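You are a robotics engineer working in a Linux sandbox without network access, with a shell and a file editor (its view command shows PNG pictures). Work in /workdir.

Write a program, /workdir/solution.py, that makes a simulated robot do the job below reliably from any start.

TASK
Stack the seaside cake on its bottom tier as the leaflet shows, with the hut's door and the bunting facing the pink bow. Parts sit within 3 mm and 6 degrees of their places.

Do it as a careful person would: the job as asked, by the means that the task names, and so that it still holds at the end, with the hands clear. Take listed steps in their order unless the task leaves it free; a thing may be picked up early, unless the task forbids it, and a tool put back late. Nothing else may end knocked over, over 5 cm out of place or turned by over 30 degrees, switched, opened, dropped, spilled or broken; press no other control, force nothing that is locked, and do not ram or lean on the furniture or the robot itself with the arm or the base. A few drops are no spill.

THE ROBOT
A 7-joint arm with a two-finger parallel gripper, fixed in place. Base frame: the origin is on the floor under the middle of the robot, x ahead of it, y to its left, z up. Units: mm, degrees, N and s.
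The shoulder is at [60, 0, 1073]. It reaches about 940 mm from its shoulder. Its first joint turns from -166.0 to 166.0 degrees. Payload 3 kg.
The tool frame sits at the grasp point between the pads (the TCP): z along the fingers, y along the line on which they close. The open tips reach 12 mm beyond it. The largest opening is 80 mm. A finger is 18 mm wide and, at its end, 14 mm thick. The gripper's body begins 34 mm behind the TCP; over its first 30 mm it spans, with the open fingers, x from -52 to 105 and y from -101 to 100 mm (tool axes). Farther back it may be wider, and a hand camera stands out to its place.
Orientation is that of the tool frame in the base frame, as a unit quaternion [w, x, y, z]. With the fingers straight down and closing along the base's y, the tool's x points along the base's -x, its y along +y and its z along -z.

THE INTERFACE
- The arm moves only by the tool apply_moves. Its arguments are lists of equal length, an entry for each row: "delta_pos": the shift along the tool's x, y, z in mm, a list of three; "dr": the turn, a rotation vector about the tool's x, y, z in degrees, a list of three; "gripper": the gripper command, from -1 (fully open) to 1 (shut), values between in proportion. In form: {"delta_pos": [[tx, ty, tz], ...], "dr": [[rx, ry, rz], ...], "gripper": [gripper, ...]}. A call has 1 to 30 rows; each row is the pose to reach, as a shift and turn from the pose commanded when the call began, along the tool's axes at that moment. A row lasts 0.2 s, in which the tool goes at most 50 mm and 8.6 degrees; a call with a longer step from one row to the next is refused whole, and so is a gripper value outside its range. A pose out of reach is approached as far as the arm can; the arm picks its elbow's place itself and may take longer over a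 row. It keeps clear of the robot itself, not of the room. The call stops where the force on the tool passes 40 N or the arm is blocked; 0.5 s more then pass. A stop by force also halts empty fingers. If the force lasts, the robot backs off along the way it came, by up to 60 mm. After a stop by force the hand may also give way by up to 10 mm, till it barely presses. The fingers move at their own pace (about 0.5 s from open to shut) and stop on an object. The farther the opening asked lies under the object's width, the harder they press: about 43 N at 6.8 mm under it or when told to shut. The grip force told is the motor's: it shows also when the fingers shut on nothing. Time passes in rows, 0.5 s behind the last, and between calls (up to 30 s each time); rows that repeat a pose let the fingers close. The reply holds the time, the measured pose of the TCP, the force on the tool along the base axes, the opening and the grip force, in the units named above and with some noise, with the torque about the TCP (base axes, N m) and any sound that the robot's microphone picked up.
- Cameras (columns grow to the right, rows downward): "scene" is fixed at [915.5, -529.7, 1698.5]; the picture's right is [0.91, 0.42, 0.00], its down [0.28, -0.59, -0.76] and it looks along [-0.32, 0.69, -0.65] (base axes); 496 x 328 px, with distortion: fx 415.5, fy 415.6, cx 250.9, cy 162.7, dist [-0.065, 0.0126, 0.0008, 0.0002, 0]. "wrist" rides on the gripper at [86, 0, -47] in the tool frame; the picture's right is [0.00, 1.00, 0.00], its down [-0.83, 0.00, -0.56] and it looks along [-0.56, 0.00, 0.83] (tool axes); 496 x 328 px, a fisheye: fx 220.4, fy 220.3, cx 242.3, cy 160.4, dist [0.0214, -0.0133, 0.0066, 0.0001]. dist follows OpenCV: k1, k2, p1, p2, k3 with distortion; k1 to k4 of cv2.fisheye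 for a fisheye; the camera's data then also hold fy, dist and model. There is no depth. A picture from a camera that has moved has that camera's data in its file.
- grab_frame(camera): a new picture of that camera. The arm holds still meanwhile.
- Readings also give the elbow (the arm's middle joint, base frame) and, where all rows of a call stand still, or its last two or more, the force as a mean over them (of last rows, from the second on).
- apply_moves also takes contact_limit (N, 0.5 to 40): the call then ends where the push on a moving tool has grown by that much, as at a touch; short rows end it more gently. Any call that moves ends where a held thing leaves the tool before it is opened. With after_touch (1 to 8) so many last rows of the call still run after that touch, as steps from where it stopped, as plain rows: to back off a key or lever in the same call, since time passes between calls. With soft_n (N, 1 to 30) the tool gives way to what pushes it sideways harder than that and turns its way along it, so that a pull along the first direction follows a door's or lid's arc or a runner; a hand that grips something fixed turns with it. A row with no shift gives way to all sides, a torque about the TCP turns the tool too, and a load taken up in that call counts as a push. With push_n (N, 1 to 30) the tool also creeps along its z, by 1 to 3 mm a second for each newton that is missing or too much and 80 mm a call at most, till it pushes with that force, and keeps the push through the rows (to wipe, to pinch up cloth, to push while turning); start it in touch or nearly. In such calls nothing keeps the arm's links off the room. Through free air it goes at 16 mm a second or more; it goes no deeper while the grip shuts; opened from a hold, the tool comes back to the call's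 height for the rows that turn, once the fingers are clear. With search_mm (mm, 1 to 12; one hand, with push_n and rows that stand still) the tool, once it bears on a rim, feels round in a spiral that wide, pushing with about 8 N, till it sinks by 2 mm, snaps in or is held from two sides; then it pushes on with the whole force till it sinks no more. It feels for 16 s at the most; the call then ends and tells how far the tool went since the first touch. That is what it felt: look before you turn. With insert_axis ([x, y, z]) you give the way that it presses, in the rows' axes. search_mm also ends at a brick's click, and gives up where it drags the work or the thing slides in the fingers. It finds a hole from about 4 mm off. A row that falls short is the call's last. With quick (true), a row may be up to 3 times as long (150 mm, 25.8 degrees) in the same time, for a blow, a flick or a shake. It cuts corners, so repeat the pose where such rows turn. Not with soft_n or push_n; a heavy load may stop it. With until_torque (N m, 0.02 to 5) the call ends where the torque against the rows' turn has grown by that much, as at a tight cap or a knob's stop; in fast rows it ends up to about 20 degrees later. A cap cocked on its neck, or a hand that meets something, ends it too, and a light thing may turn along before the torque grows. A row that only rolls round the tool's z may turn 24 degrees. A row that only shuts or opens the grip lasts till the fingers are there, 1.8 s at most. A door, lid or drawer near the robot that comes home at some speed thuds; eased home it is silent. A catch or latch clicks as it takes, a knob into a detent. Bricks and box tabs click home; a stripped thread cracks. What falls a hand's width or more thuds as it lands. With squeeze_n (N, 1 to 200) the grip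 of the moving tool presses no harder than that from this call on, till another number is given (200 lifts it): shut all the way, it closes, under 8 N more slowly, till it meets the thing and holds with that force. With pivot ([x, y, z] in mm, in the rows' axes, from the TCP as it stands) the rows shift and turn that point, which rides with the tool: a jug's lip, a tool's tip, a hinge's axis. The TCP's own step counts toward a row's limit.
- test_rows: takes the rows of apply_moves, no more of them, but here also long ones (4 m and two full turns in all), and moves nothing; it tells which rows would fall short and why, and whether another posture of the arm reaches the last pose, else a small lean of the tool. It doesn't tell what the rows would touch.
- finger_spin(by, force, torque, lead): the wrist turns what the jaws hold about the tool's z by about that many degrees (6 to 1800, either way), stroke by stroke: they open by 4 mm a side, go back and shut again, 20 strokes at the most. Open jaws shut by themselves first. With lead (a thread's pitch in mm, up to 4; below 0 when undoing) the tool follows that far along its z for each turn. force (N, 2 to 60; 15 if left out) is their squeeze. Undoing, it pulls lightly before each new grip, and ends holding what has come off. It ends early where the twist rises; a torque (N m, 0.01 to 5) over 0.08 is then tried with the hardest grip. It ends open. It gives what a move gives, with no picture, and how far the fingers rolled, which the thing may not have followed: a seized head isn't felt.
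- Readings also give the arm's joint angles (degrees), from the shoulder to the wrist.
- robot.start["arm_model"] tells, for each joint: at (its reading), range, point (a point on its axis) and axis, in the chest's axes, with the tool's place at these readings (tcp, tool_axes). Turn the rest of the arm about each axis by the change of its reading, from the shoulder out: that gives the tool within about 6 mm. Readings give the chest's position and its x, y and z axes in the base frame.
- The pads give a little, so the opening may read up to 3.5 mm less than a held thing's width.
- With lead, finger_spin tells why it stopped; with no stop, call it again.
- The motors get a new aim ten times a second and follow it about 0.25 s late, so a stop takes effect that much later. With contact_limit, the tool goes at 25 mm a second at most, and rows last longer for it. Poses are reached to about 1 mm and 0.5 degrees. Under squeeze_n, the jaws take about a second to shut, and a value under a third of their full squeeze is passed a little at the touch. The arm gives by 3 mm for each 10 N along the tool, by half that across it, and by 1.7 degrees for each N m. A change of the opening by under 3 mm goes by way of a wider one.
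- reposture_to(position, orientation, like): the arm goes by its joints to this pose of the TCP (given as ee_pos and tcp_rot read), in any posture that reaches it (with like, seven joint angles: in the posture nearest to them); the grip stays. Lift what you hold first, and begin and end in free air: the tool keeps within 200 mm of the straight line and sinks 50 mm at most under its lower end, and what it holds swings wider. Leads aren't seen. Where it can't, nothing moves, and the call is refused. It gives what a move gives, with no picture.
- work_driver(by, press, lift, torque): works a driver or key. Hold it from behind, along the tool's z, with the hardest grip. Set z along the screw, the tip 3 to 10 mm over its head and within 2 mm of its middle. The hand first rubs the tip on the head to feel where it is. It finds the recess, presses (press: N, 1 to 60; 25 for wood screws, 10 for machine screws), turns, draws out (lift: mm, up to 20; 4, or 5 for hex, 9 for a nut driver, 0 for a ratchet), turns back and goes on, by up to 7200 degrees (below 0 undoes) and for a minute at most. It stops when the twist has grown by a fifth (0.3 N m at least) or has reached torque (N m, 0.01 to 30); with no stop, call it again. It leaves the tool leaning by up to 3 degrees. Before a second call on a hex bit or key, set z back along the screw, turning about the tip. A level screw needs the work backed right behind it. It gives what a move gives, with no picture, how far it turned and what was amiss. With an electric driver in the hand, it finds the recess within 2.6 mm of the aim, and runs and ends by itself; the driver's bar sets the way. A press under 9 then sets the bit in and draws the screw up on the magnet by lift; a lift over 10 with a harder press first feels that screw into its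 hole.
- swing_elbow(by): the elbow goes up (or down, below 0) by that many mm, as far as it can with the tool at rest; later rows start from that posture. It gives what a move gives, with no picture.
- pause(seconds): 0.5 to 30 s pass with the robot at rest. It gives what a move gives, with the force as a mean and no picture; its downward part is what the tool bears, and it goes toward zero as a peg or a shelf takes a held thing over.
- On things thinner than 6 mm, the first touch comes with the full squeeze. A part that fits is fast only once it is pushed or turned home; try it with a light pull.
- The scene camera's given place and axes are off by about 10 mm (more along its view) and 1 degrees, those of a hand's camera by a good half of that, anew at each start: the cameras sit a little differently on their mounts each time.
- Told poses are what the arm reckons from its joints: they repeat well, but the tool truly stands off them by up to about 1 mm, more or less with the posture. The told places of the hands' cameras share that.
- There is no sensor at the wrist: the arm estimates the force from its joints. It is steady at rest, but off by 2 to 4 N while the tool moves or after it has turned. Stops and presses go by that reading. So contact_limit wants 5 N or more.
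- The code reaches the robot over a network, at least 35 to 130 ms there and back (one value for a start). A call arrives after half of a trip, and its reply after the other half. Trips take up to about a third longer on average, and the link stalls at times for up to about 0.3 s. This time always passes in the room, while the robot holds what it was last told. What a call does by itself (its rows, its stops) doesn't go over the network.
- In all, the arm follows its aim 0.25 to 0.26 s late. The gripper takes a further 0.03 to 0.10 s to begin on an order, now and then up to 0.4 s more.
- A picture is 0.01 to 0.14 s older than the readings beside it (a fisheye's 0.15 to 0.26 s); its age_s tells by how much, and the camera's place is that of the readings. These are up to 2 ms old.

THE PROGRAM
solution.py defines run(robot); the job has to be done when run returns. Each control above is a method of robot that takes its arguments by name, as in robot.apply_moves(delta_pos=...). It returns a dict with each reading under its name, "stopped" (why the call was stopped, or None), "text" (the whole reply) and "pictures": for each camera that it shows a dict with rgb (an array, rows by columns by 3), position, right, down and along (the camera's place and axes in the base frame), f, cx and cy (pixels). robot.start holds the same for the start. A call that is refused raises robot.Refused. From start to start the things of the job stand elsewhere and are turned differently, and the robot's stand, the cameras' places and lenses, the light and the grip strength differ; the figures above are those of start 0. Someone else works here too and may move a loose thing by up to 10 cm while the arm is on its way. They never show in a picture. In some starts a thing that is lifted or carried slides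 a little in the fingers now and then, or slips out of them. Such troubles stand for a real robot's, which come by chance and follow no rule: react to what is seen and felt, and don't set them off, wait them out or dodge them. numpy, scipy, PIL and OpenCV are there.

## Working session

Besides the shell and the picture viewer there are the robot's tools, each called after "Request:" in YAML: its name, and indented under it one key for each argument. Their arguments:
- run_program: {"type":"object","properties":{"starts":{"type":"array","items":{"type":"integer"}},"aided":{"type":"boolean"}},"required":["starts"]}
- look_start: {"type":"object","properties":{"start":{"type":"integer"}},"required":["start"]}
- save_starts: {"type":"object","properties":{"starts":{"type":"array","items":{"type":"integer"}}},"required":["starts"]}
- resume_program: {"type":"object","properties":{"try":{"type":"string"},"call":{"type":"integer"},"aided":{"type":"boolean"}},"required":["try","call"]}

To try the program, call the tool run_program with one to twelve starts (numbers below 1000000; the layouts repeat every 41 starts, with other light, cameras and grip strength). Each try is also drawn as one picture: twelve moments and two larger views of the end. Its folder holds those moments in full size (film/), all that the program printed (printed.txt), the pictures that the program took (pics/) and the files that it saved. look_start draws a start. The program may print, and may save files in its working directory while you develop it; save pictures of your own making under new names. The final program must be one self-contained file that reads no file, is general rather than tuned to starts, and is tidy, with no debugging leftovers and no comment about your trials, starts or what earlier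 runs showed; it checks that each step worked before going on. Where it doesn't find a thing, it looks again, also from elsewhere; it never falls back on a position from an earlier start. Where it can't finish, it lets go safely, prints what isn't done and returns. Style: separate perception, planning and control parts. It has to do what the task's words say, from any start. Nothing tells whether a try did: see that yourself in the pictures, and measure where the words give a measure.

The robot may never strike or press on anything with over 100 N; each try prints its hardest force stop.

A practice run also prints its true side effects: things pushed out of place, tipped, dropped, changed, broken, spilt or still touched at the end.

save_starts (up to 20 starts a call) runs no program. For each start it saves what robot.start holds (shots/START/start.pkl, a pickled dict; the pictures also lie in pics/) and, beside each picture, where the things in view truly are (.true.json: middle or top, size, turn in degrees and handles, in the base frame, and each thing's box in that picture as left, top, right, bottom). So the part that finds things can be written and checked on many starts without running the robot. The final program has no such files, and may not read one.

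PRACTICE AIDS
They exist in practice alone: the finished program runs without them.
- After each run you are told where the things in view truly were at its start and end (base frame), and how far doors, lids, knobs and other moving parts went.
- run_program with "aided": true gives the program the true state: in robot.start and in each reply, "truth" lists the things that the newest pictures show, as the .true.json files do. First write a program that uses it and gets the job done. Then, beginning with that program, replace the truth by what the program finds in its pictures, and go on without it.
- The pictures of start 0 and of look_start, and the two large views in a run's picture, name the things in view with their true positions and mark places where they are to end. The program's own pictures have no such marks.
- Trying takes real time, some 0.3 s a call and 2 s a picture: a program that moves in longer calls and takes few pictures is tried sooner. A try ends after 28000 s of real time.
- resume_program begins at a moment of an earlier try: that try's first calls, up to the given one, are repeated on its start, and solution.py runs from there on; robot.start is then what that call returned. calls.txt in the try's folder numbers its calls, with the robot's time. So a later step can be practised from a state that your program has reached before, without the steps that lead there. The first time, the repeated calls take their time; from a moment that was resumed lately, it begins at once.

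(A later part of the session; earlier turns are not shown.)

View /workdir/tmp/s.png

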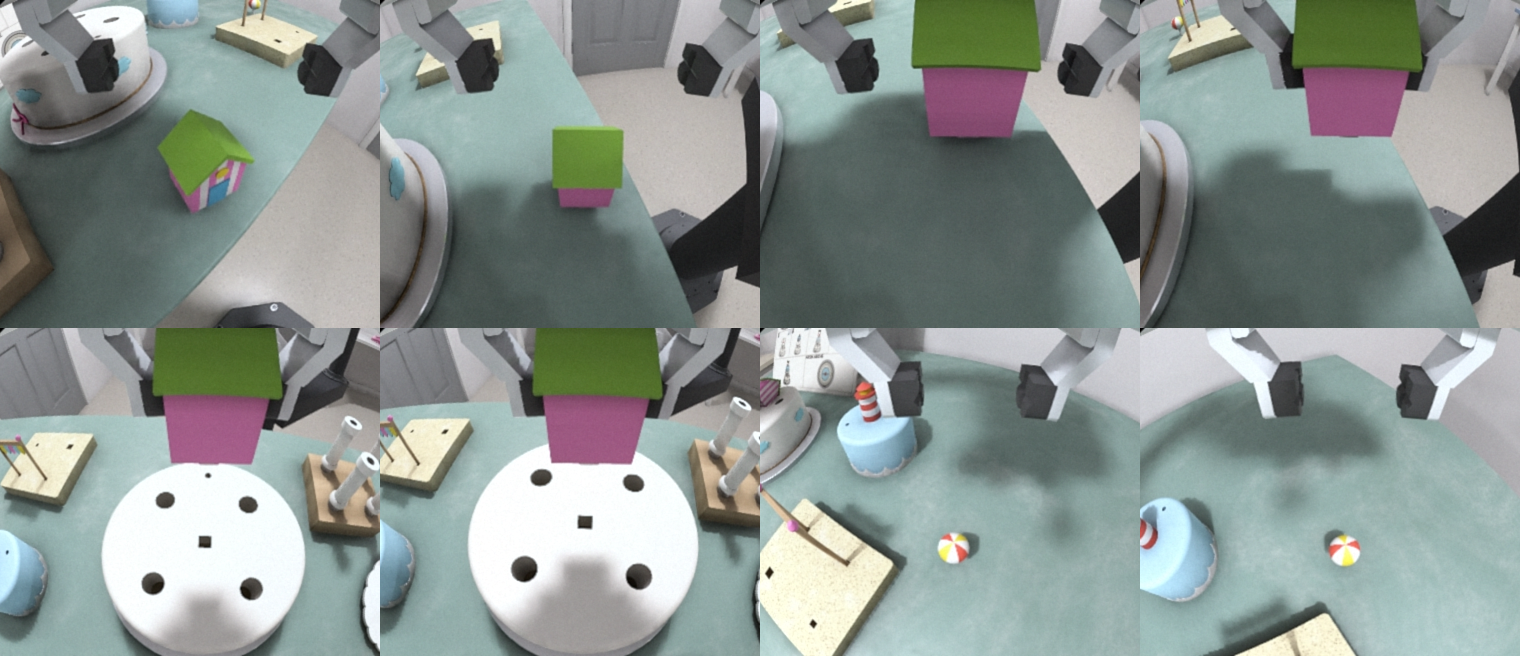

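```bash
cd /workdir; ls; ls src tmp runs; cat src/a_geom.py src/b_shapes.py
```

```text
pics
runs
shots
solution.py
src
start0
tmp
runs:
002_start1
004_start24
005_start24
006_start24
007_start24
008_start24
009_start24

src:
a_geom.py
b_shapes.py
d_view.py

tmp:
base3.py
cal0.py
cam.py
dev.py
ex2.py
ex3.py
explore_base.py
kin.py
leaf.py
m_scene_a.png
m_scene_b.png
m_wrist_a.png
m_wrist_b.png
meas.py
models.py
mos.py
s.png
s2.png
s3.png
sheet.py
t1.py
t2.py
t3.py
tab.py
z.py
import itertools
from dataclasses import dataclass, field

import cv2
import numpy as np
from scipy.spatial import ConvexHull
from scipy.spatial.transform import Rotation

# ----------------------------------------------------------------------------
# Geometry (poses are 4 x 4 matrices; mm and degrees)
# ----------------------------------------------------------------------------

X, Y, Z = np.eye(3)


def shift(x=0.0, y=0.0, z=0.0):
    pose = np.eye(4)
    pose[:3, 3] = x, y, z
    return pose


def turn(axis, degrees=1.0):
    pose = np.eye(4)
    pose[:3, :3] = Rotation.from_rotvec(np.asarray(axis, float) * degrees, degrees=True).as_matrix()
    return pose


def nudge(six):
    """The pose made of a shift (first three) and a rotation vector (last three)."""
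    return shift(*six[:3]) @ turn(six[3:])


def difference(a, b):
    """The nudge that takes pose a to pose b, in the axes of a."""
    step = inverse(a) @ b
    return np.r_[step[:3, 3], Rotation.from_matrix(step[:3, :3]).as_rotvec(degrees=True)]


def inverse(pose):
    return np.linalg.inv(pose)


def carry(pose, points):
    """Points moved by a pose, or by each of a stack of poses."""
    return points @ np.swapaxes(pose[..., :3, :3], -1, -2) + pose[..., None, :3, 3]


def unit(vectors):
    return vectors / (np.linalg.norm(vectors, axis=-1, keepdims=True) + 1e-12)


def heading(vector):
    return np.degrees(np.arctan2(vector[1], vector[0]))


def angle_between(a, b):
    return np.degrees(np.arccos(np.clip(np.sum(unit(a) * unit(b), axis=-1), -1, 1)))


def wrap(degrees, period=360.0):
    return (degrees + period / 2) % period - period / 2


def tool_pose(position, azimuth, lean=0.0):
    """Fingers pointing down, leant towards the azimuth; the camera rides on the opposite side."""
    return shift(*position) @ turn(Z, azimuth) @ turn(Y, 180 - lean)


# ----------------------------------------------------------------------------
# Shapes: every thing is a union of convex solids, with marks drawn on them
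# ----------------------------------------------------------------------------

# log(red / green) and log(blue / green) in white light, and their spread
COLOURS = {
    "white": (0.0, 0.0, 0.045), "table": (-0.21, -0.06, 0.06), "sky": (-0.2, 0.12, 0.06),
    "lime": (-0.27, -0.8, 0.17), "pink": (0.5, 0.36, 0.17), "blue": (-0.55, 0.18, 0.14),
    "red": (0.85, -0.1, 0.22), "yellow": (0.12, -1.05, 0.22), "wood": (0.23, -0.3, 0.1),
    "foam": (0.04, -0.19, 0.06),
}
COLOUR_INDEX = {name: i for i, name in enumerate(COLOURS)}


def circle(radius, centre, sides=32, u=X, v=Y):
    angles = np.linspace(0, 2 * np.pi, sides, endpoint=False)[:, None]
    return np.asarray(centre) + radius * (np.cos(angles) * u + np.sin(angles) * v)


def lathe(profile, x=0.0, y=0.0, sides=32):
    """Corners of an upright turned solid with this (radius, height) profile."""
    return np.vstack([circle(radius, (x, y, z), sides) for radius, z in profile])


def box(xs, ys, zs):
    return np.array(list(itertools.product(xs, ys, zs)), float)


def prism(outline, ys):
    """Corners of an (x, z) outline drawn out along y."""
    return np.array([(x, y, z) for x, z in outline for y in ys], float)


def sphere(radius, centre, longitudes=range(0, 360, 30), rings=7):
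    down, around = np.meshgrid(np.linspace(0, np.pi, rings), np.radians(list(longitudes)))
    rays = np.stack([np.sin(down) * np.cos(around), np.sin(down) * np.sin(around), np.cos(down)], -1)
    return np.asarray(centre) + radius * rays.reshape(-1, 3)


class Solid:
    def __init__(self, corners, colour="white", weight=1.0):
        """The weight is how much the solid's edges count when it is fitted to a picture."""
        self.hull = ConvexHull(corners)
        self.planes = np.unique(self.hull.equations.round(5) + 0.0, axis=0)
        self.corners = corners[self.hull.vertices]
        self.centre = (self.corners.min(0) + self.corners.max(0)) / 2
        self.radius = np.linalg.norm(self.corners - self.centre, axis=1).max()
        self.colour, self.weight = COLOUR_INDEX[colour], weight

    def edges(self):
        """Each edge's ends and the normals of the two faces that meet in it."""
        normals = self.hull.equations[:, :3]
        for i, (triangle, neighbours) in enumerate(zip(self.hull.simplices, self.hull.neighbors)):
            for k, j in enumerate(neighbours):
                if j > i and normals[i] @ normals[j] < 0.99999:
                    yield *self.hull.points[np.delete(triangle, k)], normals[i], normals[j], self.weight

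    def distance(self, points):
        """A lower bound of the distance to the solid, negative inside."""
        return (points @ self.planes[:, :3].T + self.planes[:, 3]).max(-1)

    def blocks(self, eye, points):
        """Whether the solid lies between the eye and each point."""
        start = self.planes[:, :3] @ eye + self.planes[:, 3] + 0.15
        slope = (points - eye) @ self.planes[:, :3].T + 1e-9
        crossing = -start / slope
        enter = np.where(slope < 0, crossing, 0).max(1)
        leave = np.where(slope > 0, crossing, 1).min(1)
        return np.maximum(enter, 0) < np.minimum(leave, 1)


@dataclass
class Mark:
    """A closed line on a face: the rim of a hole, or a painted patch."""
    outline: np.ndarray
    normal: np.ndarray
    weight: float = 1.0
    colour: str = ""

    def edges(self):
        for a, b in zip(self.outline, np.roll(self.outline, -1, axis=0)):
            yield a, b, self.normal, self.normal, self.weight


class Shape:
    """Solids and marks, sampled along their edges and over their surface."""

    def __init__(self, solids, marks=(), step=1.5):
        self.solids, self.marks, self.step = solids, marks, step
        self.corners = np.vstack([solid.corners for solid in solids])
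        self.corners = self.corners[ConvexHull(self.corners).vertices]
        self.centre = (self.corners.min(0) + self.corners.max(0)) / 2
        self.radius = np.linalg.norm(self.corners - self.centre, axis=1).max()
        self._sample_edges()
        self._sample_surface()

    def distance(self, points):
        return np.min([solid.distance(points) for solid in self.solids], axis=0)

    def _sample_edges(self):
        rows = []
        for source in [*self.solids, *self.marks]:
            for a, b, first, second, weight in source.edges():
                length = np.linalg.norm(b - a)
                count = max(1, round(length / self.step))
                rows += [np.r_[a + (b - a) * (k + 0.5) / count, unit(b - a), first, second,
                               weight * length / count / self.step, isinstance(source, Mark)] for k in range(count)]
        rows = np.array(rows)
        rows = rows[(self.distance(rows[:, :3]) > -0.15) & (rows[:, 12] > 0)]
        self.edge_points, self.tangents, self.first, self.second = np.split(rows[:, :12], 4, axis=1)
        self.edge_weights, self.drawn = rows[:, 12], rows[:, 13] > 0
        self.sharp = self.drawn | (np.sum(self.first * self.second, axis=1) < 0.8)

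    def _sample_surface(self, count=400):
        random = np.random.default_rng(0)
        faces = np.vstack([solid.hull.points[solid.hull.simplices] for solid in self.solids])
        normals = np.vstack([solid.hull.equations[:, :3] for solid in self.solids])
        colours = np.concatenate([[solid.colour] * len(solid.hull.simplices) for solid in self.solids])
        areas = np.linalg.norm(np.cross(faces[:, 1] - faces[:, 0], faces[:, 2] - faces[:, 0]), axis=1)
        picks = random.choice(len(faces), 4 * count, p=areas / areas.sum())
        points = np.einsum("nk,nkd->nd", random.dirichlet(np.ones(3), len(picks)), faces[picks])
        bare = np.flatnonzero(self.distance(points + 0.3 * normals[picks]) > 0.1)[:count]
        self.skin, self.skin_normals, self.skin_colours = points[bare], normals[picks[bare]], colours[picks[bare]]
        for mark in self.marks:
            if mark.colour:
                near = (self.skin > mark.outline.min(0) - 0.7 * np.abs(mark.normal)).all(1) \
                    & (self.skin < mark.outline.max(0) + 0.7 * np.abs(mark.normal)).all(1)
                self.skin_colours[near] = COLOUR_INDEX[mark.colour]
```

```bash
cd /workdir; cat src/d_view.py; cat tmp/kin.py tmp/models.py
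```

```text
# ----------------------------------------------------------------------------
# Perception: pictures, and shapes fitted to them
# ----------------------------------------------------------------------------

class Optics:
    """What has been learnt about the hand camera: its true seat and its colour cast."""

    def __init__(self):
        self.correction = np.eye(4)
        self.cast = np.zeros(2)


class View:
    """A hand camera's picture, with the tool's pose and opening when it was taken."""

    def __init__(self, picture, tool, opening, optics):
        self.tool, self.opening, self.optics = tool, opening, optics
        self.told = shift(*picture["position"])
        axes = np.stack([picture["right"], picture["down"], picture["along"]], axis=1)
        self.told[:3, :3] = Rotation.from_matrix(axes).as_matrix()
        self.focal = np.array([picture["f"], picture["fy"]])
        self.middle = np.array([picture["cx"], picture["cy"]])
        self.dist = np.array(picture["dist"], float)
        rgb = picture["rgb"].astype(np.float32)
        red, green, blue = cv2.split(rgb)
        self.tones = cv2.merge([(red + green + blue) / 3, 0.7 * (red - green), 0.7 * (blue - green)])
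        logs = np.log(cv2.GaussianBlur(rgb, (0, 0), 0.8) + 6)
        self.chroma = logs[..., [0, 2]] - logs[..., [1]]
        self.usable = self._usable()
        self._colours, self._colours_cast = None, None

    @property
    def pose(self):
        return self.told @ self.optics.correction

    @property
    def eye(self):
        return self.pose[:3, 3]

    def _usable(self):
        """Pixels inside the lens's image circle."""
        rows, columns = np.indices(self.tones.shape[:2])
        inside = np.hypot(columns - self.middle[0], rows - self.middle[1]) < 0.95 * self.tones.shape[1] / 2
        return cv2.erode(inside.astype(np.float32), np.ones((5, 5)), borderValue=0)

    def project(self, points, camera=None):
        camera = self.pose if camera is None else camera
        local = (points - camera[:3, 3]) @ camera[:3, :3]
        off = np.hypot(local[..., 0], local[..., 1]) + 1e-9
        angle = np.minimum(np.arctan2(off, local[..., 2]), 1.5)
        bent = angle * np.polyval(np.r_[self.dist[::-1], 1], angle ** 2)
        return self.middle + self.focal * local[..., :2] * (bent / off)[..., None]

    def rays(self, pixels):
        plane = (pixels - self.middle) / self.focal
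        bent = np.linalg.norm(plane, axis=-1, keepdims=True) + 1e-9
        angle = bent
        for _ in range(4):
            angle = bent / np.polyval(np.r_[self.dist[::-1], 1], angle ** 2)
        return np.concatenate([plane / bent * np.sin(angle), np.cos(angle)], -1) @ self.pose[:3, :3].T

    def on_plane(self, pixels, height):
        """Where the pixels' rays meet a level plane; rays that hardly fall are left out."""
        rays = self.rays(pixels)
        rays = rays[rays[:, 2] < -0.25]
        return self.eye + rays * (height - self.eye[2]) / rays[:, 2:]

    @property
    def colours(self):
        """For each pixel, the chance of each of COLOURS."""
        if self._colours_cast is not self.optics.cast:
            centres, spreads = np.split(np.array(list(COLOURS.values()), np.float32), [2], axis=1)
            gaps = np.sum(((self.chroma - self.optics.cast)[..., None, :] - centres) ** 2, -1) / spreads.T ** 2
            chances = (1 + gaps / 6) ** -4 / spreads.T
            self._colours = (chances / chances.sum(-1, keepdims=True)).astype(np.float32)
            self._colours_cast = self.optics.cast
        return self._colours

    def index(self, pixels):
        height, width = self.usable.shape
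        whole = np.rint(pixels).astype(int)
        return np.clip(whole[..., 1], 0, height - 1), np.clip(whole[..., 0], 0, width - 1)

    def sees(self, points, screens):
        """Which points are in the picture and hidden neither by the fingers nor by the (shape, pose) screens."""
        seen = self.usable[self.index(self.project(points))] > 0
        fingers = [(FINGER, self.tool @ turn(Z, side) @ shift(y=self.opening / 2)) for side in (0, 180)]
        for shape, pose in [*fingers, *screens]:
            back = inverse(pose)
            eye, local = carry(back, self.eye[None])[0], carry(back, points)
            rays = unit(local - eye)
            for solid in shape.solids:
                near = seen & (np.linalg.norm(np.cross(rays, solid.centre - eye), axis=1) < solid.radius)
                if near.any():
                    seen[near] = ~solid.blocks(eye, local[near] - 0.5 * rays[near])
        return seen


class Outline:
    """The edges that a shape should show in a view, and the picture's edges across each of them."""

    def __init__(self, shape, pose, view, screens, reach, drawn_only=False):
        self.view = view
        rays = unit(shape.edge_points - carry(inverse(pose), view.eye[None]))
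        first, second = np.sum(rays * shape.first, axis=1), np.sum(rays * shape.second, axis=1)
        shown = (first * second < 0) | (shape.sharp & (np.minimum(first, second) < -0.1))
        shown = np.flatnonzero(shown & shape.drawn if drawn_only else shown)
        shown = shown[view.sees(carry(pose, shape.edge_points[shown]), [(shape, pose), *screens])]
        tangents = np.where(shape.sharp[:, None], shape.tangents, unit(np.cross(shape.first + shape.second, rays)))
        self.points = shape.edge_points[shown]
        self.pixels = view.project(carry(pose, self.points))
        along = view.project(carry(pose, self.points + 0.1 * tangents[shown])) - self.pixels
        self.weights = shape.edge_weights[shown] * np.minimum(np.linalg.norm(along, axis=1) * 10 * shape.step / 3, 1)
        self.normals = unit(along) @ np.array([[0, 1], [-1, 0]])
        if len(shown):
            self._find_edges(unit(along), reach)

    def _find_edges(self, along, reach):
        steps = np.arange(-reach - 2, reach + 2.1, 0.5)
        line = self.pixels[:, None] + steps[:, None] * self.normals[:, None]
        profile = sum(cv2.remap(self.view.tones, (line + side * along[:, None]).astype(np.float32), None,
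                                cv2.INTER_LINEAR, borderMode=cv2.BORDER_REPLICATE) for side in (-1, 0, 1)) / 3
        slope = (profile[:, 3:-1] - profile[:, 1:-3] + profile[:, 4:] - profile[:, :-4]) / 3
        size = np.linalg.norm(slope, axis=2)
        before, here, after = size[:, :-2], size[:, 1:-1], size[:, 2:]
        peak = (here > before) & (here >= after)
        self.offsets = steps[3:-3] + 0.25 * (before - after) / np.minimum(before - 2 * here + after, -1e-6) * peak
        floor = 2.5 + 0.025 * profile[:, 3:-3, 0]
        self.strengths = peak * here ** 3 / (here ** 3 + floor ** 3)

    def misses(self, pose):
        """How far across its edge each point has moved at another pose, in pixels."""
        return np.sum((self.view.project(carry(pose, self.points)) - self.pixels) * self.normals, axis=1)

    def match(self, misses, blur):
        """How well each point sits on an edge, and where that edge is."""
        votes = self.strengths * np.exp(-0.5 * ((self.offsets - misses[:, None]) / blur) ** 2)
        total = votes.sum(1)
        return total, (votes * self.offsets).sum(1) / (total + 1e-9)


def outlines(shape, pose, views, screens, reach, drawn_only=False):
    found = [Outline(shape, pose, view, screens, reach, drawn_only) for view in views]
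    return [outline for outline in found if len(outline.points)]


def edge_support(shape, pose, views, screens=(), drawn_only=False):
    """The share of the shape's visible edges that the pictures show in the right place."""
    found = outlines(shape, pose, views, screens, 2, drawn_only)
    hits = sum(line.weights @ np.minimum(line.match(np.zeros(len(line.points)), 0.8)[0], 1) for line in found)
    return hits / (sum(line.weights.sum() for line in found) + 3)


def fit(shape, pose, views, freedom, screens=(), frame=None, blurs=(4, 2.5, 1.5, 1, 0.7), expected=None):
    """Moves a shape until its edges lie on those of the pictures.

    freedom: how far it may plausibly be from the expected pose, along and about the axes of the frame
    (by default the base's axes at the shape's middle). blurs: the search's width in pixels, stage by stage.
    """
    expected = pose if expected is None else expected
    frame = shift(*carry(expected, shape.centre[None])[0]) if frame is None else frame
    local = inverse(frame) @ expected
    state = difference(frame, pose @ inverse(local))
    stiffness = np.diag(1 / np.square(freedom))
    for blur in blurs:
        found = outlines(shape, frame @ nudge(state) @ local, views, screens, int(2.5 * blur + 1.5))
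        for _ in range(3):
            probes = [frame @ nudge(state + 0.01 * step) @ local for step in np.vstack([np.zeros(6), np.eye(6)])]
            normal, gradient = stiffness.copy(), -stiffness @ state
            for line in found:
                misses, *moved = [line.misses(probe) for probe in probes]
                slopes = (np.array(moved) - misses) / 0.01
                total, targets = line.match(misses, blur)
                weights = line.weights * total / (total + 0.25) / blur ** 2
                normal += (slopes * weights) @ slopes.T
                gradient += (slopes * weights) @ (targets - misses)
            state = state + np.linalg.solve(normal, gradient)
    return frame @ nudge(state) @ local


class Kinematics:
    """The arm's joints as the robot describes them; works on stacks of postures."""

    def __init__(self, start):
        model = start["arm_model"]
        chest = shift(*start["chest position"])
        chest[:3, :3] = np.array(start["chest axes"]).T
        self.zero = np.array(model["at"])
        self.low, self.high = np.array(model["range"]).T
        self.points = carry(chest, np.array(model["point"]))
        self.axes = unit(np.array(model["axis"]) @ chest[:3, :3].T)
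        tool = shift(*model["tcp"])
        tool[:3, :3] = Rotation.from_matrix(np.array(model["tool_axes"]).T).as_matrix()
        self.tool = chest @ tool
        self.shoulder = self.points[0]

    def forward(self, joints):
        """Tool poses, and a point on each joint's axis and that axis."""
        count = len(joints)
        rot, pos = np.tile(np.eye(3), (count, 1, 1)), np.zeros((count, 3))
        points, axes = np.empty((count, 7, 3)), np.empty((count, 7, 3))
        angles = np.radians(joints - self.zero)[:, :, None, None]
        for i, (point, axis) in enumerate(zip(self.points, self.axes)):
            points[:, i], axes[:, i] = rot @ point + pos, rot @ axis
            cross = np.cross(np.eye(3), axis)
            rot = rot @ (np.eye(3) + np.sin(angles[:, i]) * cross + (1 - np.cos(angles[:, i])) * cross @ cross)
            pos = points[:, i] - rot @ point
        links = np.tile(np.eye(4), (count, 1, 1))
        links[:, :3, :3], links[:, :3, 3] = rot, pos
        return links @ self.tool, points, axes
def rect_xz(x0,x1,z0,z1,y): return np.array([(x0,y,z0),(x1,y,z0),(x1,y,z1),(x0,y,z1)],float)
def m_tier(a=38,rb=9,sq=5.2,bx=69,rs=3.0,R=90,f=5,Rb=109.5,hb=8):
    holes=[Mark(circle(rb,(x,y,80)),Z,3) for x in (-a,a) for y in (-a,a)]
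    holes+=[Mark(np.array([(-sq,-sq,80),(sq,-sq,80),(sq,sq,80),(-sq,sq,80.)]),Z,3),Mark(circle(rs,(bx,0,80),16),Z,6)]
    return Shape([Solid(lathe([(R,hb),(R,80-f)]+[(R-f+f*np.cos(t),80-f+f*np.sin(t)) for t in np.radians([30,60,90])],sides=72),weight=.3),Solid(lathe([(Rb,0),(Rb,hb)],sides=72),weight=.3)],holes,step=2)
def m_hut(w=18,d=16,zb=16,ex=22.4,ez=50.8,top=70.5,ry=18.1,th=2.8,peg=4.7,dw=7.2,dh=26,wz=52.5,wr=4.2):
    sl=unit(np.array([ex,ez-top])); n=np.array([sl[1],-sl[0]]); e2=np.array([ex,ez])+th*n; t2=top-th/sl[0]
    zw=t2+(e2[1]-t2)*w/e2[0]
    S=[Solid(prism([(-w,zb),(w,zb),(w,zw),(0,t2),(-w,zw)],(-d,d)),'pink'),Solid(box((-peg,peg),(-peg,peg),(0,zb)))]
    S+=[Solid(prism([(0,top),(s*ex,ez),(s*e2[0],e2[1]),(0,t2)],(-ry,ry)),'lime') for s in (-1,1)]
    M=[Mark(rect_xz(-dw,dw,zb,zb+dh,-d-.5),-Y,1,'blue'),Mark(circle(wr,(0,-d-.5,wz),16,X,Z),-Y,1,'yellow')]
    M+=[Mark(rect_xz(s*w*3/7,s*w*5/7,zb,zw,-d),-Y,.5,'white') for s in (-1,1)]
    return Shape(S,M)
def m_ball(r=14.1,zc=30.8,rp=2.6):
    S=[Solid(sphere(r,(0,0,zc),np.linspace(45*k,45*k+45,4),13),['red','white','yellow','white'][k%4]) for k in range(8)]
    return Shape(S+[Solid(lathe([(rp-1,0),(rp,1.5),(rp,zc-r+1)],sides=16))])
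def m_pillar(rs=9.6,rc=12.6,zc=104.3,rk=13,k0=36.5,k1=45.5,rp=8.5,rh=5.4,H=115.3):
    km=(k0+k1)/2
    return Shape([Solid(lathe([(rp-1.5,0),(rp,2),(rp,k0)])),Solid(lathe([(rk-2,k0),(rk-.5,k0+1.2),(rk,km),(rk-.5,k1-1.2),(rk-2,k1)]),weight=.5),Solid(lathe([(rs,k1),(rs,zc)])),Solid(lathe([(rc,zc),(rc,H)]))],[Mark(circle(rh,(0,0,H),24),Z,2)])
def m_plate(R=73,dn=2.6,z0=9,z1=13.5,rs=6,zs=42):
    an=np.radians(np.arange(0,360,2.8125)); rr=R-dn*(1-np.abs(np.cos(8*an)))
    ring=lambda z: np.stack([rr*np.cos(an),rr*np.sin(an),0*an+z],1)
    return Shape([Solid(lathe([(R-dn,z0),(R-dn,z1)],sides=48),weight=0),Solid(lathe([(rs,z1),(rs,zs),(1.5,47)],sides=24))],[Mark(ring(z1),Z),Mark(ring(z0),Z,.3)],step=2)
def m_top(R=50,H=62.2,f=6,hx=34,rh=2.6,r0=12,r1=10.1,zg=96.3,rg=13,hg=3,rl=7.2,zl=106.3,rr=9.1):
    S=[Solid(lathe([(R,0),(R,H-f)]+[(R-f+f*np.cos(t),H-f+f*np.sin(t)) for t in np.radians([30,60,90])],sides=48),'sky',.7)]
    for k in range(4): S.append(Solid(lathe([(r0+(r1-r0)*j/4,H+(zg-H)*j/4) for j in (k,k+1)],sides=24),['red','white'][k%2]))
    S+=[Solid(lathe([(rg,zg),(rg,zg+hg)],sides=24),'red'),Solid(lathe([(rl,zg+hg),(rl,zl)],sides=16),'yellow',.5),Solid(lathe([(rr,zl),(0,112)],sides=16),'red')]
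    return Shape(S,[Mark(circle(rh,(x,0,H),16),Z,5) for x in (-hx,hx)])
def m_arch(hx=34,rl=2.3,z0=91.8,z1=100.2,t=2.,zk=104.8,rk=4,fw=5.6,fp=12,f1=80.8,f2=73.2,fy=0.):
    S=[Solid(box((-hx,hx),(-t,t),(z0,z1)),'wood')]
    for x in (-hx,hx): S+=[Solid(lathe([(rl,0),(rl,zk-3)],x,sides=16),'wood'),Solid(sphere(rk,(x,0,zk)),'pink')]
    for k,c in enumerate(['yellow','blue','pink','blue','yellow']):
        x=fp*(k-2); S.append(Solid(prism([(x-fw,z0),(x+fw,z0),(x+fw,f1),(x,f2),(x-fw,f1)],(fy-.4,fy+.4)),c,.5))
    return Shape(S)
def m_foam(w=75,y0=-105,y1=25,h=24.5): return Shape([Solid(box((-w,w),(y0,y1),(0,h)),'foam')],step=4)
def m_block(w=58,d=58,h=30.5): return Shape([Solid(box((-w,w),(-d,d),(0,h)),'wood')],step=4)
def m_leaf(w=210,y0=-96.5,y1=54,H=265.5): return Shape([Solid(prism([(y0,0),(y1,H),(y1+3,H-1),(y0+4,0)],(-w,w))[:,[1,0,2]])],step=8)
```

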